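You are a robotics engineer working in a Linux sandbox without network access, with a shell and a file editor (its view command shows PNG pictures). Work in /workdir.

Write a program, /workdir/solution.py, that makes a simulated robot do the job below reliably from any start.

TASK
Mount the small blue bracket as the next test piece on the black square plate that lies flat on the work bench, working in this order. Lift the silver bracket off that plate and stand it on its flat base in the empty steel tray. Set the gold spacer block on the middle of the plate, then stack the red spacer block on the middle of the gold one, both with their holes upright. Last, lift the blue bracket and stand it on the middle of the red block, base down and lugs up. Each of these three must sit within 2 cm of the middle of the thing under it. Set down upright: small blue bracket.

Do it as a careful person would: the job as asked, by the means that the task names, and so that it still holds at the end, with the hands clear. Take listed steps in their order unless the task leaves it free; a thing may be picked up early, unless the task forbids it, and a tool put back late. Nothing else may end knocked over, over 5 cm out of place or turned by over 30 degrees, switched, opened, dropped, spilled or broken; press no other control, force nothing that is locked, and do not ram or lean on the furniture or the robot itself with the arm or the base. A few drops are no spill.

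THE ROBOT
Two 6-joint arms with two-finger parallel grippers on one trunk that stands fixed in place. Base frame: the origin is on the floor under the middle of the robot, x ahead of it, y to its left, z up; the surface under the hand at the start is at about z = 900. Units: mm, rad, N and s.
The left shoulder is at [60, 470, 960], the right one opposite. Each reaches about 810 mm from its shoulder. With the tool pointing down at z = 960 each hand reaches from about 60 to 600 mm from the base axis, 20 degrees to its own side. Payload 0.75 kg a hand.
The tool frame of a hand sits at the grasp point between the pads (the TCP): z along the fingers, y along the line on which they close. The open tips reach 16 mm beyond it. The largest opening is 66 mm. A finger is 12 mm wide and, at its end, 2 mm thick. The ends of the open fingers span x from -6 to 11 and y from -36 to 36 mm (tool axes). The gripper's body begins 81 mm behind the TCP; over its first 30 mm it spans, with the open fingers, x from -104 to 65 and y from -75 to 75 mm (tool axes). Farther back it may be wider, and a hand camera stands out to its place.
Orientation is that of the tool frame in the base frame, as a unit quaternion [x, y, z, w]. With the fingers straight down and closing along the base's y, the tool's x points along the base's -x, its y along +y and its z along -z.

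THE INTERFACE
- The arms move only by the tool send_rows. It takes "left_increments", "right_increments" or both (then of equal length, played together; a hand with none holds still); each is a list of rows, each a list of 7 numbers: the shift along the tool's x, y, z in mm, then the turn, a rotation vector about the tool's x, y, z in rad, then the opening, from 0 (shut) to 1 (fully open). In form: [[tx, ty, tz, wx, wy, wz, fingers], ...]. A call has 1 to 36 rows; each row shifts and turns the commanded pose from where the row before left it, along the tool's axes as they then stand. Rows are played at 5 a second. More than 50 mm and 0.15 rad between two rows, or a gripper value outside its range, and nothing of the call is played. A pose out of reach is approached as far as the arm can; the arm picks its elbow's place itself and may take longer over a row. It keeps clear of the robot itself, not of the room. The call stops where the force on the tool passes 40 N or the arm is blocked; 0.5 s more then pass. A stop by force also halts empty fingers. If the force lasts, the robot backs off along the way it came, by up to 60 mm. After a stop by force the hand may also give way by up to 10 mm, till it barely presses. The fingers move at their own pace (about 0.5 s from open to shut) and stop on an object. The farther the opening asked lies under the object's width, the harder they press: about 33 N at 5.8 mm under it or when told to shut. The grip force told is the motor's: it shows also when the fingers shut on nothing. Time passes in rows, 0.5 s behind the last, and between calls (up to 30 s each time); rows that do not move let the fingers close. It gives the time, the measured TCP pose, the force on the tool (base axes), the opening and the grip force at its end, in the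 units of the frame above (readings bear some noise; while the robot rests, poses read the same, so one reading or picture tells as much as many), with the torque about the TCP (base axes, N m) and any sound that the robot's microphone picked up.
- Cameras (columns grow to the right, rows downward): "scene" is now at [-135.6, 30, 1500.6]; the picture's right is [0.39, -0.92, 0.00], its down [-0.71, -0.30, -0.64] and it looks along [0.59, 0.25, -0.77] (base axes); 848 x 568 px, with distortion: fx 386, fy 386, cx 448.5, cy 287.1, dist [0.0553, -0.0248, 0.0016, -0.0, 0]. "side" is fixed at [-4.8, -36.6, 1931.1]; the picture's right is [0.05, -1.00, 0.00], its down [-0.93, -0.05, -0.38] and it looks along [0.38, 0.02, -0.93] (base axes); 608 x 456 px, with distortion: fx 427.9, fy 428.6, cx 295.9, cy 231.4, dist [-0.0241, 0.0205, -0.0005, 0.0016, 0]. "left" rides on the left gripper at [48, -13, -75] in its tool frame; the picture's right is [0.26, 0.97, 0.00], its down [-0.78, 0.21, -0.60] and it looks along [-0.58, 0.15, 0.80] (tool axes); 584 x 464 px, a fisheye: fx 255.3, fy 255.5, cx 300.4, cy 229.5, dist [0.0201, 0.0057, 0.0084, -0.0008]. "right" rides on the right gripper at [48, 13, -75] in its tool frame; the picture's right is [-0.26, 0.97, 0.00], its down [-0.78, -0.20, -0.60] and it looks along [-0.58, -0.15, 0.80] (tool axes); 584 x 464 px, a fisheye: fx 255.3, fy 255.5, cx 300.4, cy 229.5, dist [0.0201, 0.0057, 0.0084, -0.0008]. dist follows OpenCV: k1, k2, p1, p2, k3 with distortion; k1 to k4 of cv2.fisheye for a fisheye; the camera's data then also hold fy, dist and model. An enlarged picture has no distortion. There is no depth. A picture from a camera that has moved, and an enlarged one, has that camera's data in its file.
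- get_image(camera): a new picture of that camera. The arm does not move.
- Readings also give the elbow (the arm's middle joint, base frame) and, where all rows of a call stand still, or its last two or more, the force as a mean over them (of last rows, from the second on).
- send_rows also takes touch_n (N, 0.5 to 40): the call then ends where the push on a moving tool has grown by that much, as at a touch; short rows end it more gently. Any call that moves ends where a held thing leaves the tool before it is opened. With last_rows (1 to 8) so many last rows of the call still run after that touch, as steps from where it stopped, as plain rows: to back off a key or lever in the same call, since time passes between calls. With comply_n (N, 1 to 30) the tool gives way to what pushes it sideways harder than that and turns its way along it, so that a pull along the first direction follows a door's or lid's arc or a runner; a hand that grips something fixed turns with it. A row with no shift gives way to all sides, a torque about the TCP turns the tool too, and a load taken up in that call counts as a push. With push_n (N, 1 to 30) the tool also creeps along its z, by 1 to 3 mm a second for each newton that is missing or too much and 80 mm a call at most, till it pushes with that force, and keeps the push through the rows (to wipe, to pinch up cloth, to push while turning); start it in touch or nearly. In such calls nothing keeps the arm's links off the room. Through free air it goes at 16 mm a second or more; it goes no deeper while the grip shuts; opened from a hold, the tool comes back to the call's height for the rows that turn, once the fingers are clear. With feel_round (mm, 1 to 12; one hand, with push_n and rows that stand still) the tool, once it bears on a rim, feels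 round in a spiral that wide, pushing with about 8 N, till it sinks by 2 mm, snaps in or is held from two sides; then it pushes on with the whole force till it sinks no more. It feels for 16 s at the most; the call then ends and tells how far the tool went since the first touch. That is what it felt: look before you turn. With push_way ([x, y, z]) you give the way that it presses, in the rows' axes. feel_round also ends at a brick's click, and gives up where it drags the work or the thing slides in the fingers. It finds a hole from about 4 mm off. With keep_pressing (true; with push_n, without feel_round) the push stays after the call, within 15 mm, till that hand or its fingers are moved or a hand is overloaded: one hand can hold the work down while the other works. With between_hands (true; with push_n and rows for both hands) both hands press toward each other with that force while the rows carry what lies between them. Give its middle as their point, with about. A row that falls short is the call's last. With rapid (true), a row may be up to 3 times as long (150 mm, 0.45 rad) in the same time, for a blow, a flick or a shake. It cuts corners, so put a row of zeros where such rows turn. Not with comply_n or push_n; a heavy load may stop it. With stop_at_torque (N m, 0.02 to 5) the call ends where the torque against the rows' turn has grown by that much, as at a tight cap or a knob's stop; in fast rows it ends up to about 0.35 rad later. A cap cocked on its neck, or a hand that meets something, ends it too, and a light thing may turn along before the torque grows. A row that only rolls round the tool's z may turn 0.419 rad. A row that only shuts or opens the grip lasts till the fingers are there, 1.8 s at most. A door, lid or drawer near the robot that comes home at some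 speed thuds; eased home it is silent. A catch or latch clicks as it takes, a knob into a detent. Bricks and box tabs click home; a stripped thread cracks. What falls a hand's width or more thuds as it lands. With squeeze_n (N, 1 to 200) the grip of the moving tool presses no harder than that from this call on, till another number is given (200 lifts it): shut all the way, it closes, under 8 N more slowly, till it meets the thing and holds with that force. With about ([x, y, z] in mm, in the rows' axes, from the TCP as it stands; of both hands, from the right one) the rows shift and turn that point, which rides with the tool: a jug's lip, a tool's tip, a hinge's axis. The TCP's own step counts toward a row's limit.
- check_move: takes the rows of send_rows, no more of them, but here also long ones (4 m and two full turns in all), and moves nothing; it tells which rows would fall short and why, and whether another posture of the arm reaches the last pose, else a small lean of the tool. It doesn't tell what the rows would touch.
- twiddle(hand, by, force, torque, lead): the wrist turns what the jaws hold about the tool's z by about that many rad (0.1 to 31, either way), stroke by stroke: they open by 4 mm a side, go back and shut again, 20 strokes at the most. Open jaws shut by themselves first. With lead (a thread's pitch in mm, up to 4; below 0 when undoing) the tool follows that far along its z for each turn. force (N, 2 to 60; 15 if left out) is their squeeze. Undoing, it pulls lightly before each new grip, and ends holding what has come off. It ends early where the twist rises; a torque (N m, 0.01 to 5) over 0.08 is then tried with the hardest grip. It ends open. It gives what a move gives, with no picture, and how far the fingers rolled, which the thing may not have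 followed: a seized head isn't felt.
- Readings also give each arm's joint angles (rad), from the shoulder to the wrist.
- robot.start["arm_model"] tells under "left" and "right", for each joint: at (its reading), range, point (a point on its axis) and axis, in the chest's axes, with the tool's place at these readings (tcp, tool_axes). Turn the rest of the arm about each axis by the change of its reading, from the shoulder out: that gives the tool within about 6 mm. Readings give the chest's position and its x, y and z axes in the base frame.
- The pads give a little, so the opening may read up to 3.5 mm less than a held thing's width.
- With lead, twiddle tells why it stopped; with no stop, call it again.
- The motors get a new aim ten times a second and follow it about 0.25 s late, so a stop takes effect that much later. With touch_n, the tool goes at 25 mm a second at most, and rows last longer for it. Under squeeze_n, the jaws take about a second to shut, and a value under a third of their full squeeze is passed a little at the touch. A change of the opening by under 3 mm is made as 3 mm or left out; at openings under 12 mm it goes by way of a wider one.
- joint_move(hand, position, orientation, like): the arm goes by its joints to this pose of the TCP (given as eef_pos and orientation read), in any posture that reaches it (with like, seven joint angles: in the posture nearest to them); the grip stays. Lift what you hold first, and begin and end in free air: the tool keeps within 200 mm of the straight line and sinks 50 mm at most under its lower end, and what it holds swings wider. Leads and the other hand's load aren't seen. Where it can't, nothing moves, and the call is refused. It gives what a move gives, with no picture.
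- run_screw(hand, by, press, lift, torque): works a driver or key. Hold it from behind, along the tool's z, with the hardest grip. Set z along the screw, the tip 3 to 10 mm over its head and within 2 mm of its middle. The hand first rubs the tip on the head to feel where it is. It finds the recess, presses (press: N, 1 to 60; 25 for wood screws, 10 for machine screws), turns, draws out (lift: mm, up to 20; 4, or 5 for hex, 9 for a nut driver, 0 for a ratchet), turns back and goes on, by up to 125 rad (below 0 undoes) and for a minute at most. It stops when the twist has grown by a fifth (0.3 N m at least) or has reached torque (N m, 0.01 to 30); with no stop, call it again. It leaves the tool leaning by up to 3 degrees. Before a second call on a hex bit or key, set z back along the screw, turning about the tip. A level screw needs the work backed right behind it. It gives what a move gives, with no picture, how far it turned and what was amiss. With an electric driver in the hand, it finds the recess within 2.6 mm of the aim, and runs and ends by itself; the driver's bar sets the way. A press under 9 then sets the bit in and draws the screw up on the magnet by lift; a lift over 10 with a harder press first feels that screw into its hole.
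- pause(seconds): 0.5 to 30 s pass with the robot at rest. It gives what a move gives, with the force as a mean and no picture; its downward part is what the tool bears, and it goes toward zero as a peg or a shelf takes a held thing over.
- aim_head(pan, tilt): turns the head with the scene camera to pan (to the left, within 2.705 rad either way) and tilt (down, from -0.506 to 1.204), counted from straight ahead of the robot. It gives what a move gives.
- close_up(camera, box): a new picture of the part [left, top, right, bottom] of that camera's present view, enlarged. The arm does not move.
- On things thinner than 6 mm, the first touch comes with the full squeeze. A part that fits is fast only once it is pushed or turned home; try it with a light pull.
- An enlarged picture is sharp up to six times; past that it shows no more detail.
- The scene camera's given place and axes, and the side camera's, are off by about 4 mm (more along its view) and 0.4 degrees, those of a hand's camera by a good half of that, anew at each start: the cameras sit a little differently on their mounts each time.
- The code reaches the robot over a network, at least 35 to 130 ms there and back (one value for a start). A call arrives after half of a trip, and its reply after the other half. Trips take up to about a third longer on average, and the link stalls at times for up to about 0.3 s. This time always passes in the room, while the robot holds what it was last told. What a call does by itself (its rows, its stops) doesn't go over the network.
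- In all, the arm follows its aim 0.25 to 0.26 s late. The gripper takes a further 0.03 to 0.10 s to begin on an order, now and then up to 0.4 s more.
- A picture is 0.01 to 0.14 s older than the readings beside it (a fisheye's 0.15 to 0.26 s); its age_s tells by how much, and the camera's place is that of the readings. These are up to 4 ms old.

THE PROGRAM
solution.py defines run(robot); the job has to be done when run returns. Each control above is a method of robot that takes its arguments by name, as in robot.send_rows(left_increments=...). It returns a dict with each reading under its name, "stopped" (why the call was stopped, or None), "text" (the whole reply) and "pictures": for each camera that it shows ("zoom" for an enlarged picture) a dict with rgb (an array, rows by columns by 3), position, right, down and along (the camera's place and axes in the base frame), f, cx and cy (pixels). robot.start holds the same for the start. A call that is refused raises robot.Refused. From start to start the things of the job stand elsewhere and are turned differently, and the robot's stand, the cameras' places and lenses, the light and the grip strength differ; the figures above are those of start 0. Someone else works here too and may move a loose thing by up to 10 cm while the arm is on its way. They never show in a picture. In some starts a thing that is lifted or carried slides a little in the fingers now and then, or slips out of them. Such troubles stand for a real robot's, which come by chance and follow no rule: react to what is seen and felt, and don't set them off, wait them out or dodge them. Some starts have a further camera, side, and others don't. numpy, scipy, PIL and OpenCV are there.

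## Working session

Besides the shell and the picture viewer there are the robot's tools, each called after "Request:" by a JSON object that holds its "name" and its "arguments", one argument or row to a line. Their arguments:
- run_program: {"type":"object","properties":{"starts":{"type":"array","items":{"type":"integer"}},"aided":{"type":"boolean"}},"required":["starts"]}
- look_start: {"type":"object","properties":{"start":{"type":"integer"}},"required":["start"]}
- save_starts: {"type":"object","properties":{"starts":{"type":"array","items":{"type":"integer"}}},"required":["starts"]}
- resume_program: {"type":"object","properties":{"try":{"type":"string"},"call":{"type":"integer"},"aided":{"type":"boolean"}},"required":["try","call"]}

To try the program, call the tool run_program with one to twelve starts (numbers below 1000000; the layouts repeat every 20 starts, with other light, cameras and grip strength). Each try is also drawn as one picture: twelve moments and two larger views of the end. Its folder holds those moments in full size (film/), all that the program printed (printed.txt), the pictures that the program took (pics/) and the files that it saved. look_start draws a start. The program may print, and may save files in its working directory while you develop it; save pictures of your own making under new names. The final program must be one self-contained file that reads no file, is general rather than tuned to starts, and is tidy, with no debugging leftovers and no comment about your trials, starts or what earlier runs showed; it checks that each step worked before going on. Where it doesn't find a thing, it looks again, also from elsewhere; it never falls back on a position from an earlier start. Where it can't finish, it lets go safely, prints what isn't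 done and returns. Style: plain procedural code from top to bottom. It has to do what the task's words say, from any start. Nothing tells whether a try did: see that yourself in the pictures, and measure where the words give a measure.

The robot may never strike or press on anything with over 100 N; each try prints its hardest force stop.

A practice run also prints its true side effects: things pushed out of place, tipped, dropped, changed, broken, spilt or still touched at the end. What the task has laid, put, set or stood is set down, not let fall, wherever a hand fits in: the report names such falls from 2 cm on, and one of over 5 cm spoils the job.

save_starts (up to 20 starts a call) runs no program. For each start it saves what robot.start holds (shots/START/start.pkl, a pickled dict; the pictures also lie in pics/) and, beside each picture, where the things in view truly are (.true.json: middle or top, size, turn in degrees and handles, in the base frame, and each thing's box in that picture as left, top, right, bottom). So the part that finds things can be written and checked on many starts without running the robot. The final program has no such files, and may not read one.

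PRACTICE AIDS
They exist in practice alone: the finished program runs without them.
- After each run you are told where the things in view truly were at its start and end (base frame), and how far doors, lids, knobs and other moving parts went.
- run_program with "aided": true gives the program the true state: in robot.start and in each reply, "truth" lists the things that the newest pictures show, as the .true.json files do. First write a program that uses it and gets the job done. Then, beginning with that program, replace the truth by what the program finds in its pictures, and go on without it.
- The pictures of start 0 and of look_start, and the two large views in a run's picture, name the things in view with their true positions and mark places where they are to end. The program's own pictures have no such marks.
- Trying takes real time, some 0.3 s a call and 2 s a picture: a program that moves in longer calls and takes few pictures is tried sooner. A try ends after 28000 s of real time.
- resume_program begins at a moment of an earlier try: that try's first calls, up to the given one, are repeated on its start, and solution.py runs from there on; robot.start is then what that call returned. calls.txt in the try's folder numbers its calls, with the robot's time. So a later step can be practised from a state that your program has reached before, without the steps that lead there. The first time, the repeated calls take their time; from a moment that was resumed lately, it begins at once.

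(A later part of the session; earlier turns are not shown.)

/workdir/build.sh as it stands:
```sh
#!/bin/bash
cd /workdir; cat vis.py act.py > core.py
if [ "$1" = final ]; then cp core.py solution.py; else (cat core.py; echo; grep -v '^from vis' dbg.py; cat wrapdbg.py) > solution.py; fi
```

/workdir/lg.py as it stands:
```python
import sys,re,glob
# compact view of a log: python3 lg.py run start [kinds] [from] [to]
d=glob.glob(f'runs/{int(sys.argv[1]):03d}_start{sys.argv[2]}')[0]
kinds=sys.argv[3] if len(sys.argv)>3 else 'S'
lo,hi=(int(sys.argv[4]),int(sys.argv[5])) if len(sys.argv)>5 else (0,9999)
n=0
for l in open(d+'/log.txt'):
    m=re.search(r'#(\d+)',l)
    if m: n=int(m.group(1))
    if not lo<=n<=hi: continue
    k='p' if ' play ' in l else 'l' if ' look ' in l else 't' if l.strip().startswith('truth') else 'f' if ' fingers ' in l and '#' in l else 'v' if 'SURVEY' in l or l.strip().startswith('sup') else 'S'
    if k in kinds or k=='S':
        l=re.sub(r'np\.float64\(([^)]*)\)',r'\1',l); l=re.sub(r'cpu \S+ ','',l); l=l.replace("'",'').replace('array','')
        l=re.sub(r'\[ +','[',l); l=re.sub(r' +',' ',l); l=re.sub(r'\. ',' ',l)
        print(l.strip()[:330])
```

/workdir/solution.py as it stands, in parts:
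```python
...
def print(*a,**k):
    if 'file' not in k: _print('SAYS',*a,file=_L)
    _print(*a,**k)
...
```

```bash
cd /workdir && python3 lg.py 23 3014 l 0 110 | cut -c1-260 | head -50
```

```text
PLAN silver->tray {hand: left, width: 28.0, opening: 54.0, cost: 18.7, under: None, spot: ([376., -60., 900.]), heading: -1.2} pick [517.9 26.8 933.4 -90.4 35 0 ]
#12 look silver -> {pl: 0.94/74, si: 0.72/125} err [-1.4 -3.4 8.9] [-2.6 -2.5 1.8] mount 0.0 {tr: 0.86/44, go: 0.77/87}
#14 look silver -> {pl: 0.96/70, si: 0.72/124} err [-0.5 -3.5 8.4] [-2.5 -2.6 1.9] mount 0.0 {tr: 0.85/43, go: 0.78/82}
#16 look silver -> {pl: 0.95/68, si: 0.69/129} err [-0.5 -3.9 8.4] [-2.6 -2.5 1.8] mount 0.0 {tr: 0.86/44, go: 0.80/57}
#18 look silver -> {pl: 0.94/61, si: 0.74/124} err [0.1 -4.3 8.2] [-2.5 -2.5 1.8] mount 0.0 {tr: 0.84/42, go: 0.81/32}
#20 look silver -> {pl: 0.93/54, si: 0.74/116} err [-0 -4.1 8.1] [-2.5 -2.5 1.9] mount 0.0 {tr: 0.82/41, go: 0.84/16}
#24 look None -> {go: 0.89/14} err [2.4 -5.5 7.5] [-2.7 -2.5 1.9] mount -0.1 {tr: 0.82/11, pl: 0.94/43, si: 0.75/117} grip [4.9 0 8.5] up 35.1 0.1 bottom 939.5
#26 look None -> {tr: 0.74/12, go: 0.90/13} err [2.2 -5.3 7.4] [-2.7 -2.4 1.9] mount -0.2 {pl: 0.95/38, si: 0.71/117} grip [4.3 0 8.5] up 34.9 0.3 bottom 922.1
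#28 look None -> {tr: 0.68/16, go: 0.82/13} err [2.3 -5.2 7.7] [-2.7 -2.4 2 ] mount -0.4 {pl: 0.95/35, si: 0.72/116} grip [4.3 0 8.9] up 34.9 0.5 bottom 907.2
PLAN silver->tray {hand: right, width: 28.0, opening: 54.0, cost: 1.1, under: tray, spot: ([451.1, -200.8, 904 ]), heading: 0.5} pick [378 -61.4 927.3 110.6 15 -0 ]
#45 look silver -> {tr: 0.89/10, si: 0.67/136} err [-3.5 6.2 4.8] [1 -3.3 1.9] mount 0.0 {pl: 0.93/86, go: 0.76/76, re: 0.62/73}
#47 look silver -> {tr: 0.88/16, si: 0.66/133} err [-2.8 6.8 4.3] [1.2 -3.2 1.9] mount 0.0 {pl: 0.95/62, go: 0.76/74, re: 0.66/72}
#49 look silver -> {tr: 0.86/15, si: 0.61/139} err [-2.8 6.7 4 ] [1.1 -3.1 1.8] mount 0.0 {pl: 0.95/52, go: 0.75/73, re: 0.67/71}
#51 look silver -> {tr: 0.00/0, go: 0.76/71, si: 0.63/130} err [-2.2 6.6 4.2] [1 -3.2 1.6] mount 0.0 {pl: 0.92/47, re: 0.68/70}
#53 look silver -> {tr: 0.00/0, go: 0.74/70, si: 0.65/130} err [-1.9 6.3 4.2] [0.9 -3 1.5] mount 0.0 {pl: 0.91/40, re: 0.64/65}
#57 look tray -> {tr: 0.89/29} err [-6.8 6.2 3.6] [1.2 -2.4 2 ] mount 0.4 {go: 0.80/43, si: 0.73/129} grip [1.8 0 5.4] up 14.5 -0.2 bottom 952.5
#59 look tray -> {tr: 0.88/17} err [-7 6.1 3.3] [1.2 -2.4 1.9] mount 0.4 {si: 0.70/129} grip [1.6 0 5.2] up 14.7 -0.2 bottom 920.5
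#61 look tray -> {tr: 0.89/14} err [-7.1 6.1 3.3] [1.2 -2.4 1.9] mount 0.6 {si: 0.69/129} grip [2 0 5.] up 14.8 -0.2 bottom 912.7
PLAN gold->plate {hand: left, width: 40.0, opening: 66.0, cost: 4.5, under: plate, spot: ([517.5, 24.9, 905 ]), heading: -0.7} pick [370.1 32.9 926.4 -68.2 30 -0 ]
#79 look gold -> {go: 0.81/74} err [0.8 -6.5 6.1] [-2.6 -2.4 1.9] mount -0.4 {tr: 0.86/62, pl: 0.91/70, si: 0.50/164}
#81 look gold -> {go: 0.07/72} err [0.8 -6.5 6.1] [-2.6 -2.4 1.9] mount -0.4 {tr: 0.85/60, pl: 0.91/48, si: 0.48/154}
SAYS Setback: the gold block is not where it was seen.
PLAN gold->plate {hand: left, width: 40.0, opening: 66.0, cost: 4.9, under: plate, spot: ([517.5, 25 , 905 ]), heading: -0.7} pick [431.4 43 926.4 -60.8 35 -0 ]
#95 look gold -> {pl: 0.93/91, go: 0.78/73} err [-0.4 -4.2 7.6] [-2.5 -2.3 2.1] mount -0.4 {tr: 0.83/32, si: 0.55/71}
#97 look gold -> {pl: 0.91/72, go: 0.79/71} err [0.2 -3.6 7.6] [-2.5 -2.3 2.3] mount -0.4 {tr: 0.84/31, si: 0.57/79}
#99 look gold -> {pl: 0.91/59, go: 0.81/69} err [0.4 -3.2 7.3] [-2.5 -2.3 2.4] mount -0.4 {tr: 0.82/31, si: 0.59/78}
#101 look gold -> {pl: 0.89/43, go: 0.82/66} err [1.1 -2.9 6.9] [-2.5 -2.3 2.5] mount -0.4 {tr: 0.79/31, si: 0.69/69}
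#103 look gold -> {pl: 0.87/22, go: 0.85/63} err [1.5 -2.8 6.5] [-2.5 -2.4 2.5] mount -0.4 {tr: 0.82/24, si: 0.67/51}
#107 look plate -> {pl: 0.94/54} err [-0.6 -4.3 6 ] [-2.9 -2.3 1.4] mount -0.2 {tr: 0.90/16, go: 0.84/63, si: 0.49/32} grip [7.5 0 11.9] up 34.8 0.0 bottom 937.6
#109 look plate -> {pl: 0.95/50} err [-0.4 -4.5 5.7] [-3 -2.3 1.5] mount -0.2 {tr: 0.84/8, go: 0.85/63, si: 0.52/28} grip [7.9 0 11.7] up 34.8 0.0 bottom 921.2
```

```bash
cd /workdir && ./build.sh final && cp solution.py v/solution_tally2.py && python3 - <<'E'
import ast,re
src=open('solution.py').read()
t=ast.parse(src)
defs=[n.name for n in t.body if isinstance(n,(ast.FunctionDef,ast.ClassDef))]
for n in t.body:
    if isinstance(n,ast.Assign):
        for x in ast.walk(n.targets[0]):
            if isinstance(x,ast.Name): defs.append(x.id)
for d in defs:
    c=len(re.findall(r'\b'+d+r'\b',src))
    if c<2: print('unused',d)
# unused args / locals
for f in ast.walk(t):
    if isinstance(f,ast.FunctionDef):
        loads={x.id for x in ast.walk(f) if isinstance(x,ast.Name) and isinstance(x.ctx,ast.Load)}
        stores={x.id for x in ast.walk(f) if isinstance(x,ast.Name) and isinstance(x.ctx,ast.Store)}|{a.arg for a in f.args.args}
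        u=[s for s in stores-loads if s!='_']
        if u: print(f.name,u)
print(len(src.splitlines()), 'truth' in src, 'open(' in src)
E
```

```text
unused run
1220 False False
```

Request:
{"name": "run_program", "arguments": {
  "starts": [4000,4001,4002,4003,4004,4005,4006,4007,4008,4009]
}}

```text
start 4000: the program ran to its end; ended at 188 s after 208 calls; force stops 0; side effects: none; picture: runs/024_start4000/film.png
truly, at the start (base frame, mm): plain bracket middle [470.0, 166.0, 924.0], turned -90.0 degrees; parts tray top [473.0, -15.0, 903.0], turned 178.0 degrees; spacer block middle [342.0, 169.0, 912.0], turned 127.0 degrees; black test plate middle [470.0, 166.0, 902.0], turned -90.0 degrees; spacer block middle [372.0, 279.0, 912.0], turned 160.0 degrees; small blue bracket middle [479.0, 241.0, 919.0], turned 0.0 degrees; hex key middle [562.0, -404.0, 902.0], turned -87.0 degrees; hose offcut middle [565.0, 206.0, 905.0], turned -90.0 degrees; spanner middle [572.0, -244.0, 904.0], turned -93.0 degrees; pusher middle [625.0, 213.0, 921.0], slid to 0.0 (shut 0.0, open 112.0); lift platen middle [735.0, -359.0, 1181.0], slid to 100.0 (shut 0.0, open 100.0)
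truly, at the end (base frame, mm): plain bracket middle [443.0, -17.0, 923.0], turned -50.0 degrees; parts tray top [473.0, -15.0, 903.0], turned 178.0 degrees; spacer block middle [473.0, 165.0, 917.0], turned 130.0 degrees; black test plate middle [471.0, 166.0, 902.0], turned -90.0 degrees; spacer block middle [474.0, 163.0, 942.0], turned 140.0 degrees; small blue bracket middle [474.0, 162.0, 974.0], turned -40.0 degrees; hex key middle [562.0, -404.0, 902.0], turned -87.0 degrees; spanner middle [572.0, -244.0, 904.0], turned -93.0 degrees; hose offcut middle [565.0, 206.0, 905.0], turned -90.0 degrees; lift platen middle [735.0, -359.0, 1181.0], slid to 100.0 (shut 0.0, open 100.0)
truly, parts that move: pusher slides from 0 (shut) to 112 (open) mm: 0 at the start, 0 to 0 on the way, 0 at the end; lift platen slides from 0 (shut) to 100 (open) mm: 100 at the start, 100 to 100 on the way, 100 at the end; clamp jaw slides from 0 (shut) to 58 (open) mm: 0 at the start, 0 to 0 on the way, 0 at the end
Setback: the left arm stopped in row 1 (left hand): the held thing left the tool.
Setback: the left arm stopped in row 4 (left hand): the held thing left the tool.
Setback: the gold block is not where it was seen.
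Done: the silver bracket stands in the tray, and the blue one on the stack.

start 4001: the program ran to its end; ended at 182 s after 195 calls; force stops 0; side effects: none; picture: runs/024_start4001/film.png
truly, at the start (base frame, mm): plain bracket middle [420.0, -122.0, 924.0], turned -90.0 degrees; parts tray top [315.0, -343.0, 903.0], turned 147.0 degrees; spacer block middle [314.0, -174.0, 912.0], turned -82.0 degrees; black test plate middle [420.0, -122.0, 902.0], turned -90.0 degrees; spacer block middle [372.0, 30.0, 912.0], turned 161.0 degrees; small blue bracket middle [454.0, 145.0, 919.0], turned 0.0 degrees; steel parts tray middle [315.0, -343.0, 911.0], turned 147.0 degrees; lift platen middle [685.0, -409.0, 1181.0], slid to 100.0 (shut 0.0, open 100.0); spanner middle [522.0, -532.0, 904.0], turned -93.0 degrees; hose offcut middle [515.0, -82.0, 905.0], turned -90.0 degrees; pusher middle [575.0, 163.0, 921.0], slid to 0.0 (shut 0.0, open 112.0); air start button middle [666.0, -498.0, 938.0], slid to -0.0 (shut 0.0, open 3.0); air vent button middle [666.0, -538.0, 938.0], slid to -0.0 (shut 0.0, open 3.0); hex key middle [512.0, -692.0, 902.0], turned -87.0 degrees
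truly, at the end (base frame, mm): plain bracket middle [316.0, -342.0, 923.0], turned -150.0 degrees; parts tray top [315.0, -343.0, 903.0], turned 147.0 degrees; spacer block middle [421.0, -121.0, 917.0], turned -51.0 degrees; black test plate middle [419.0, -123.0, 902.0], turned -90.0 degrees; spacer block middle [422.0, -122.0, 942.0], turned 129.0 degrees; small blue bracket middle [422.0, -124.0, 974.0], turned -141.0 degrees; steel parts tray middle [315.0, -343.0, 911.0], turned 147.0 degrees; spanner middle [522.0, -532.0, 904.0], turned -93.0 degrees; hex key middle [512.0, -692.0, 902.0], turned -87.0 degrees; lift platen middle [685.0, -409.0, 1181.0], slid to 100.0 (shut 0.0, open 100.0); air start button middle [666.0, -498.0, 938.0], slid to -0.0 (shut 0.0, open 3.0); air vent button middle [666.0, -538.0, 938.0], slid to -0.0 (shut 0.0, open 3.0)
truly, parts that move: lift platen slides from 0 (shut) to 100 (open) mm: 100 at the start, 100 to 100 on the way, 100 at the end; pusher slides from 0 (shut) to 112 (open) mm: 0 at the start, 0 to 0 on the way, 0 at the end; air start button slides from 0 (shut) to 3 (open) mm: -0 at the start, -0 to -0 on the way, -0 at the end; air vent button slides from 0 (shut) to 3 (open) mm: -0 at the start, -0 to -0 on the way, -0 at the end; clamp jaw slides from 0 (shut) to 58 (open) mm: 0 at the start, 0 to 0 on the way, 0 at the end; lift speed knob turns from 0 (shut) to 180 (open) degrees: 90 at the start, 90 to 90 on the way, 90 at the end
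Setback: the gold block is not where it was seen.
Done: the silver bracket stands in the tray, and the blue one on the stack.

start 4002: the program ran to its end; ended at 210 s after 218 calls; force stops 0; side effects: none; picture: runs/024_start4002/film.png
truly, at the start (base frame, mm): plain bracket middle [470.0, -59.0, 924.0], turned -90.0 degrees; parts tray top [474.0, -257.0, 903.0], turned -169.0 degrees; spacer block middle [321.0, -187.0, 912.0], turned 38.0 degrees; black test plate middle [470.0, -59.0, 902.0], turned -90.0 degrees; spacer block middle [415.0, 165.0, 912.0], turned -147.0 degrees; small blue bracket middle [493.0, 44.0, 919.0], turned 0.0 degrees; steel parts tray middle [474.0, -257.0, 911.0], turned -169.0 degrees; hose offcut middle [565.0, -19.0, 905.0], turned -90.0 degrees; pusher middle [625.0, 313.0, 921.0], slid to 0.0 (shut 0.0, open 112.0)
truly, at the end (base frame, mm): plain bracket middle [473.0, -256.0, 923.0], turned -149.0 degrees; parts tray top [474.0, -257.0, 903.0], turned -169.0 degrees; spacer block middle [470.0, -58.0, 917.0], turned 59.0 degrees; black test plate middle [469.0, -60.0, 902.0], turned -90.0 degrees; spacer block middle [470.0, -57.0, 942.0], turned -120.0 degrees; small blue bracket middle [470.0, -56.0, 974.0], turned -50.0 degrees; spanner middle [572.0, -469.0, 904.0], turned -93.0 degrees; steel parts tray middle [474.0, -257.0, 911.0], turned -169.0 degrees; hex key middle [562.0, -629.0, 902.0], turned -87.0 degrees; pusher middle [625.0, 313.0, 921.0], slid to 0.0 (shut 0.0, open 112.0)
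truly, parts that move: pusher slides from 0 (shut) to 112 (open) mm: 0 at the start, 0 to 0 on the way, 0 at the end; lift platen slides from 0 (shut) to 100 (open) mm: 100 at the start, 100 to 100 on the way, 100 at the end; air start button slides from 0 (shut) to 3 (open) mm: -0 at the start, -0 to -0 on the way, -0 at the end; air vent button slides from 0 (shut) to 3 (open) mm: -0 at the start, -0 to -0 on the way, -0 at the end; clamp jaw slides from 0 (shut) to 58 (open) mm: 0 at the start, 0 to 0 on the way, 0 at the end
Setback: the right arm stopped in row 8 (right hand): the held thing left the tool.
Setback: the red block is not where it was seen.
Done: the silver bracket stands in the tray, and the blue one on the stack.

start 4003: the program ran to its end; ended at 200 s after 193 calls; force stops 0; side effects: none; picture: runs/024_start4003/film.png
truly, at the start (base frame, mm): plain bracket middle [420.0, -134.0, 924.0], turned -90.0 degrees; parts tray top [363.0, -352.0, 903.0], turned 113.0 degrees; spacer block middle [301.0, -169.0, 912.0], turned -67.0 degrees; black test plate middle [420.0, -134.0, 902.0], turned -90.0 degrees; spacer block middle [365.0, 32.0, 912.0], turned -65.0 degrees; small blue bracket middle [443.0, 30.0, 919.0], turned 0.0 degrees; steel parts tray middle [363.0, -352.0, 911.0], turned 113.0 degrees; hose offcut middle [515.0, -94.0, 905.0], turned -90.0 degrees; pusher middle [575.0, 213.0, 921.0], slid to 0.0 (shut 0.0, open 112.0); lift platen middle [685.0, -359.0, 1181.0], slid to 100.0 (shut 0.0, open 100.0)
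truly, at the end (base frame, mm): plain bracket middle [364.0, -352.0, 923.0], turned -160.0 degrees; parts tray top [363.0, -352.0, 903.0], turned 113.0 degrees; spacer block middle [421.0, -133.0, 917.0], turned -50.0 degrees; black test plate middle [420.0, -134.0, 902.0], turned -90.0 degrees; spacer block middle [421.0, -132.0, 942.0], turned -50.0 degrees; small blue bracket middle [422.0, -131.0, 974.0], turned -141.0 degrees; steel parts tray middle [363.0, -352.0, 911.0], turned 113.0 degrees; spanner middle [522.0, -544.0, 904.0], turned -93.0 degrees; hex key middle [512.0, -704.0, 902.0], turned -87.0 degrees; lift platen middle [685.0, -359.0, 1181.0], slid to 100.0 (shut 0.0, open 100.0); air vent button middle [666.0, -488.0, 938.0], slid to -0.0 (shut 0.0, open 3.0); air start button middle [666.0, -448.0, 938.0], slid to -0.0 (shut 0.0, open 3.0); pusher middle [575.0, 213.0, 921.0], slid to 0.0 (shut 0.0, open 112.0)
truly, parts that move: pusher slides from 0 (shut) to 112 (open) mm: 0 at the start, 0 to 0 on the way, 0 at the end; lift platen slides from 0 (shut) to 100 (open) mm: 100 at the start, 100 to 100 on the way, 100 at the end; air start button slides from 0 (shut) to 3 (open) mm: -0 at the start, -0 to -0 on the way, -0 at the end; air vent button slides from 0 (shut) to 3 (open) mm: -0 at the start, -0 to -0 on the way, -0 at the end; clamp jaw slides from 0 (shut) to 58 (open) mm: 0 at the start, 0 to 0 on the way, 0 at the end
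Setback: the gold block is not where it was seen.
Done: the silver bracket stands in the tray, and the blue one on the stack.

start 4004: the program ran to its end; ended at 136 s after 142 calls; force stops 0; side effects: none; picture: runs/024_start4004/film.png
truly, at the start (base frame, mm): plain bracket middle [470.0, -9.0, 924.0], turned -90.0 degrees; parts tray top [517.0, -209.0, 903.0], turned -24.0 degrees; spacer block middle [339.0, -9.0, 912.0], turned 49.0 degrees; black test plate middle [470.0, -9.0, 902.0], turned -90.0 degrees; spacer block middle [390.0, 189.0, 912.0], turned -158.0 degrees; small blue bracket middle [467.0, 135.0, 919.0], turned 0.0 degrees; steel parts tray middle [517.0, -209.0, 911.0], turned -24.0 degrees; hose offcut middle [565.0, 31.0, 905.0], turned -90.0 degrees; pusher middle [625.0, 213.0, 921.0], slid to 0.0 (shut 0.0, open 112.0)
truly, at the end (base frame, mm): plain bracket middle [517.0, -208.0, 923.0], turned -151.0 degrees; parts tray top [517.0, -209.0, 903.0], turned -24.0 degrees; spacer block middle [471.0, -8.0, 917.0], turned 50.0 degrees; black test plate middle [470.0, -9.0, 902.0], turned -90.0 degrees; spacer block middle [473.0, -9.0, 942.0], turned -140.0 degrees; small blue bracket middle [474.0, -10.0, 974.0], turned -50.0 degrees; hex key middle [562.0, -579.0, 902.0], turned -87.0 degrees; spanner middle [572.0, -419.0, 904.0], turned -93.0 degrees; steel parts tray middle [517.0, -209.0, 911.0], turned -24.0 degrees
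truly, parts that move: pusher slides from 0 (shut) to 112 (open) mm: 0 at the start, 0 to 0 on the way, 0 at the end; clamp jaw slides from 0 (shut) to 58 (open) mm: 0 at the start, 0 to 0 on the way, 0 at the end; lift platen slides from 0 (shut) to 100 (open) mm: 100 at the start, 100 to 100 on the way, 100 at the end; air start button slides from 0 (shut) to 3 (open) mm: -0 at the start, -0 to -0 on the way, -0 at the end; air vent button slides from 0 (shut) to 3 (open) mm: -0 at the start, -0 to -0 on the way, -0 at the end
Done: the silver bracket stands in the tray, and the blue one on the stack.

start 4005: the program ran to its end; ended at 166 s after 176 calls; force stops 0; side effects: none; picture: runs/024_start4005/film.png
truly, at the start (base frame, mm): plain bracket middle [420.0, -134.0, 924.0], turned -90.0 degrees; parts tray top [410.0, -313.0, 903.0], turned -174.0 degrees; spacer block middle [303.0, -84.0, 912.0], turned -159.0 degrees; black test plate middle [420.0, -134.0, 902.0], turned -90.0 degrees; spacer block middle [329.0, 37.0, 912.0], turned -81.0 degrees; small blue bracket middle [373.0, 127.0, 919.0], turned 0.0 degrees; steel parts tray middle [410.0, -313.0, 911.0], turned -174.0 degrees; pusher middle [575.0, 163.0, 921.0], slid to 0.0 (shut 0.0, open 112.0); hose offcut middle [515.0, -94.0, 905.0], turned -90.0 degrees; lift platen middle [685.0, -409.0, 1181.0], slid to 100.0 (shut 0.0, open 100.0)
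truly, at the end (base frame, mm): plain bracket middle [412.0, -312.0, 923.0], turned -160.0 degrees; parts tray top [410.0, -313.0, 903.0], turned -174.0 degrees; spacer block middle [423.0, -133.0, 917.0], turned -141.0 degrees; black test plate middle [421.0, -133.0, 902.0], turned -90.0 degrees; spacer block middle [424.0, -132.0, 942.0], turned -141.0 degrees; small blue bracket middle [425.0, -132.0, 974.0], turned -141.0 degrees; steel parts tray middle [410.0, -313.0, 911.0], turned -174.0 degrees; spanner middle [522.0, -544.0, 904.0], turned -93.0 degrees; lift platen middle [685.0, -409.0, 1181.0], slid to 100.0 (shut 0.0, open 100.0); hex key middle [512.0, -704.0, 902.0], turned -87.0 degrees; air start button middle [666.0, -498.0, 938.0], slid to -0.0 (shut 0.0, open 3.0); air vent button middle [666.0, -538.0, 938.0], slid to -0.0 (shut 0.0, open 3.0)
truly, parts that move: pusher slides from 0 (shut) to 112 (open) mm: 0 at the start, 0 to 0 on the way, 0 at the end; lift platen slides from 0 (shut) to 100 (open) mm: 100 at the start, 100 to 100 on the way, 100 at the end; air start button slides from 0 (shut) to 3 (open) mm: -0 at the start, -0 to -0 on the way, -0 at the end; air vent button slides from 0 (shut) to 3 (open) mm: -0 at the start, -0 to -0 on the way, -0 at the end; clamp jaw slides from 0 (shut) to 58 (open) mm: 0 at the start, 0 to 0 on the way, 0 at the end
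Done: the silver bracket stands in the tray, and the blue one on the stack.

start 4006: the program ran to its end; ended at 188 s after 198 calls; force stops 0; side effects: none; picture: runs/024_start4006/film.png
truly, at the start (base frame, mm): plain bracket middle [420.0, 73.0, 924.0], turned -90.0 degrees; parts tray top [345.0, -171.0, 903.0], turned 59.0 degrees; spacer block middle [300.0, 63.0, 912.0], turned -90.0 degrees; black test plate middle [420.0, 73.0, 902.0], turned -90.0 degrees; spacer block middle [329.0, 175.0, 912.0], turned -96.0 degrees; small blue bracket middle [396.0, 235.0, 919.0], turned 0.0 degrees; steel parts tray middle [345.0, -171.0, 911.0], turned 59.0 degrees; hose offcut middle [515.0, 113.0, 905.0], turned -90.0 degrees; pusher middle [575.0, 163.0, 921.0], slid to 0.0 (shut 0.0, open 112.0); spanner middle [522.0, -337.0, 904.0], turned -93.0 degrees
truly, at the end (base frame, mm): plain bracket middle [345.0, -170.0, 923.0], turned -130.0 degrees; parts tray top [345.0, -171.0, 903.0], turned 59.0 degrees; spacer block middle [422.0, 72.0, 917.0], turned -50.0 degrees; black test plate middle [422.0, 71.0, 902.0], turned -90.0 degrees; spacer block middle [421.0, 71.0, 942.0], turned -50.0 degrees; small blue bracket middle [422.0, 70.0, 974.0], turned -50.0 degrees; hex key middle [512.0, -497.0, 902.0], turned -87.0 degrees; spanner middle [522.0, -337.0, 904.0], turned -93.0 degrees; steel parts tray middle [345.0, -171.0, 911.0], turned 59.0 degrees; lift platen middle [685.0, -409.0, 1181.0], slid to 100.0 (shut 0.0, open 100.0); air start button middle [666.0, -498.0, 938.0], slid to -0.0 (shut 0.0, open 3.0); air vent button middle [666.0, -538.0, 938.0], slid to -0.0 (shut 0.0, open 3.0)
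truly, parts that move: pusher slides from 0 (shut) to 112 (open) mm: 0 at the start, 0 to 0 on the way, 0 at the end; lift platen slides from 0 (shut) to 100 (open) mm: 100 at the start, 100 to 100 on the way, 100 at the end; air start button slides from 0 (shut) to 3 (open) mm: -0 at the start, -0 to -0 on the way, -0 at the end; air vent button slides from 0 (shut) to 3 (open) mm: -0 at the start, -0 to -0 on the way, -0 at the end; clamp jaw slides from 0 (shut) to 58 (open) mm: 0 at the start, 0 to 0 on the way, 0 at the end
Setback: the left arm stopped in row 4 (left hand): the held thing left the tool.
Done: the silver bracket stands in the tray, and the blue one on the stack.

start 4007: the program ran to its end; ended at 224 s after 229 calls; force stops 0; side effects: none; picture: runs/024_start4007/film.png
truly, at the start (base frame, mm): plain bracket middle [420.0, -146.0, 924.0], turned -90.0 degrees; parts tray top [372.0, -340.0, 903.0], turned -166.0 degrees; spacer block middle [285.0, -182.0, 912.0], turned 93.0 degrees; black test plate middle [420.0, -146.0, 902.0], turned -90.0 degrees; spacer block middle [369.0, 95.0, 912.0], turned -43.0 degrees; small blue bracket middle [438.0, 7.0, 919.0], turned 0.0 degrees; steel parts tray middle [372.0, -340.0, 911.0], turned -166.0 degrees; hose offcut middle [515.0, -106.0, 905.0], turned -90.0 degrees; pusher middle [575.0, 163.0, 921.0], slid to 0.0 (shut 0.0, open 112.0); lift platen middle [685.0, -409.0, 1181.0], slid to 100.0 (shut 0.0, open 100.0); spanner middle [522.0, -556.0, 904.0], turned -93.0 degrees; air start button middle [666.0, -498.0, 938.0], slid to -0.0 (shut 0.0, open 3.0); air vent button middle [666.0, -538.0, 938.0], slid to -0.0 (shut 0.0, open 3.0)
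truly, at the end (base frame, mm): plain bracket middle [372.0, -341.0, 923.0], turned -160.0 degrees; parts tray top [372.0, -340.0, 903.0], turned -166.0 degrees; spacer block middle [422.0, -144.0, 917.0], turned 39.0 degrees; black test plate middle [421.0, -145.0, 902.0], turned -90.0 degrees; spacer block middle [419.0, -144.0, 942.0], turned -51.0 degrees; small blue bracket middle [417.0, -142.0, 974.0], turned -140.0 degrees; steel parts tray middle [372.0, -340.0, 911.0], turned -166.0 degrees; spanner middle [522.0, -556.0, 904.0], turned -93.0 degrees; lift platen middle [685.0, -409.0, 1181.0], slid to 100.0 (shut 0.0, open 100.0); hex key middle [512.0, -716.0, 902.0], turned -87.0 degrees; air start button middle [666.0, -498.0, 938.0], slid to -0.0 (shut 0.0, open 3.0); air vent button middle [666.0, -538.0, 938.0], slid to -0.0 (shut 0.0, open 3.0)
truly, parts that move: pusher slides from 0 (shut) to 112 (open) mm: 0 at the start, 0 to 0 on the way, 0 at the end; lift platen slides from 0 (shut) to 100 (open) mm: 100 at the start, 100 to 100 on the way, 100 at the end; air start button slides from 0 (shut) to 3 (open) mm: -0 at the start, -0 to -0 on the way, -0 at the end; air vent button slides from 0 (shut) to 3 (open) mm: -0 at the start, -0 to -0 on the way, -0 at the end; clamp jaw slides from 0 (shut) to 58 (open) mm: 0 at the start, 0 to 0 on the way, 0 at the end; lift speed knob turns from 0 (shut) to 180 (open) degrees: 90 at the start, 90 to 90 on the way, 90 at the end
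Setback: the blue bracket is not where it was seen.
Done: the silver bracket stands in the tray, and the blue one on the stack.

start 4008: the program ran to its end; ended at 173 s after 177 calls; force stops 0; side effects: none; picture: runs/024_start4008/film.png
truly, at the start (base frame, mm): plain bracket middle [470.0, -108.0, 924.0], turned -90.0 degrees; parts tray top [391.0, -297.0, 903.0], turned 169.0 degrees; spacer block middle [347.0, -72.0, 912.0], turned -146.0 degrees; black test plate middle [470.0, -108.0, 902.0], turned -90.0 degrees; spacer block middle [371.0, 79.0, 912.0], turned 88.0 degrees; small blue bracket middle [491.0, 50.0, 919.0], turned 0.0 degrees; steel parts tray middle [391.0, -297.0, 911.0], turned 169.0 degrees; hose offcut middle [565.0, -68.0, 905.0], turned -90.0 degrees; pusher middle [625.0, 113.0, 921.0], slid to 0.0 (shut 0.0, open 112.0); spanner middle [572.0, -518.0, 904.0], turned -93.0 degrees
truly, at the end (base frame, mm): plain bracket middle [393.0, -295.0, 923.0], turned -150.0 degrees; parts tray top [391.0, -297.0, 903.0], turned 169.0 degrees; spacer block middle [471.0, -106.0, 917.0], turned -140.0 degrees; black test plate middle [469.0, -109.0, 902.0], turned -90.0 degrees; spacer block middle [473.0, -106.0, 942.0], turned 40.0 degrees; small blue bracket middle [474.0, -105.0, 974.0], turned -140.0 degrees; steel parts tray middle [391.0, -297.0, 911.0], turned 169.0 degrees; spanner middle [572.0, -518.0, 904.0], turned -93.0 degrees; hex key middle [562.0, -678.0, 902.0], turned -87.0 degrees; lift platen middle [735.0, -459.0, 1181.0], slid to 100.0 (shut 0.0, open 100.0)
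truly, parts that move: pusher slides from 0 (shut) to 112 (open) mm: 0 at the start, 0 to 0 on the way, 0 at the end; lift platen slides from 0 (shut) to 100 (open) mm: 100 at the start, 100 to 100 on the way, 100 at the end; clamp jaw slides from 0 (shut) to 58 (open) mm: 0 at the start, 0 to 0 on the way, 0 at the end; air start button slides from 0 (shut) to 3 (open) mm: -0 at the start, -0 to -0 on the way, -0 at the end; air vent button slides from 0 (shut) to 3 (open) mm: -0 at the start, -0 to -0 on the way, -0 at the end; lift speed knob turns from 0 (shut) to 180 (open) degrees: 90 at the start, 90 to 90 on the way, 90 at the end
Done: the silver bracket stands in the tray, and the blue one on the stack.

start 4009: the program ran to its end; ended at 143 s after 142 calls; force stops 0; side effects: none; picture: runs/024_start4009/film.png
truly, at the start (base frame, mm): plain bracket middle [420.0, -47.0, 924.0], turned -90.0 degrees; parts tray top [381.0, -362.0, 903.0], turned -6.0 degrees; spacer block middle [296.0, 5.0, 912.0], turned 69.0 degrees; black test plate middle [420.0, -47.0, 902.0], turned -90.0 degrees; spacer block middle [359.0, 92.0, 912.0], turned -119.0 degrees; small blue bracket middle [444.0, 113.0, 919.0], turned 0.0 degrees; steel parts tray middle [381.0, -362.0, 911.0], turned -6.0 degrees; hose offcut middle [515.0, -7.0, 905.0], turned -90.0 degrees; lift platen middle [685.0, -309.0, 1181.0], slid to 100.0 (shut 0.0, open 100.0); spanner middle [522.0, -457.0, 904.0], turned -93.0 degrees; pusher middle [575.0, 263.0, 921.0], slid to 0.0 (shut 0.0, open 112.0); air start button middle [666.0, -398.0, 938.0], slid to -0.0 (shut 0.0, open 3.0)
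truly, at the end (base frame, mm): plain bracket middle [381.0, -360.0, 923.0], turned -160.0 degrees; parts tray top [381.0, -362.0, 903.0], turned -6.0 degrees; spacer block middle [421.0, -44.0, 917.0], turned 50.0 degrees; black test plate middle [420.0, -47.0, 902.0], turned -90.0 degrees; spacer block middle [421.0, -44.0, 942.0], turned -129.0 degrees; small blue bracket middle [423.0, -45.0, 974.0], turned -61.0 degrees; steel parts tray middle [381.0, -362.0, 911.0], turned -6.0 degrees; spanner middle [522.0, -457.0, 904.0], turned -93.0 degrees; hex key middle [512.0, -617.0, 902.0], turned -87.0 degrees; pusher middle [575.0, 263.0, 921.0], slid to 0.0 (shut 0.0, open 112.0); air vent button middle [666.0, -438.0, 938.0], slid to -0.0 (shut 0.0, open 3.0); lift platen middle [685.0, -309.0, 1181.0], slid to 100.0 (shut 0.0, open 100.0); air start button middle [666.0, -398.0, 938.0], slid to -0.0 (shut 0.0, open 3.0)
truly, parts that move: lift platen slides from 0 (shut) to 100 (open) mm: 100 at the start, 100 to 100 on the way, 100 at the end; pusher slides from 0 (shut) to 112 (open) mm: 0 at the start, 0 to 0 on the way, 0 at the end; air start button slides from 0 (shut) to 3 (open) mm: -0 at the start, -0 to -0 on the way, -0 at the end; air vent button slides from 0 (shut) to 3 (open) mm: -0 at the start, -0 to -0 on the way, -0 at the end; clamp jaw slides from 0 (shut) to 58 (open) mm: 0 at the start, 0 to 0 on the way, 0 at the end; lift speed knob turns from 0 (shut) to 180 (open) degrees: 90 at the start, 90 to 90 on the way, 90 at the end
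Done: the silver bracket stands in the tray, and the blue one on the stack.
```

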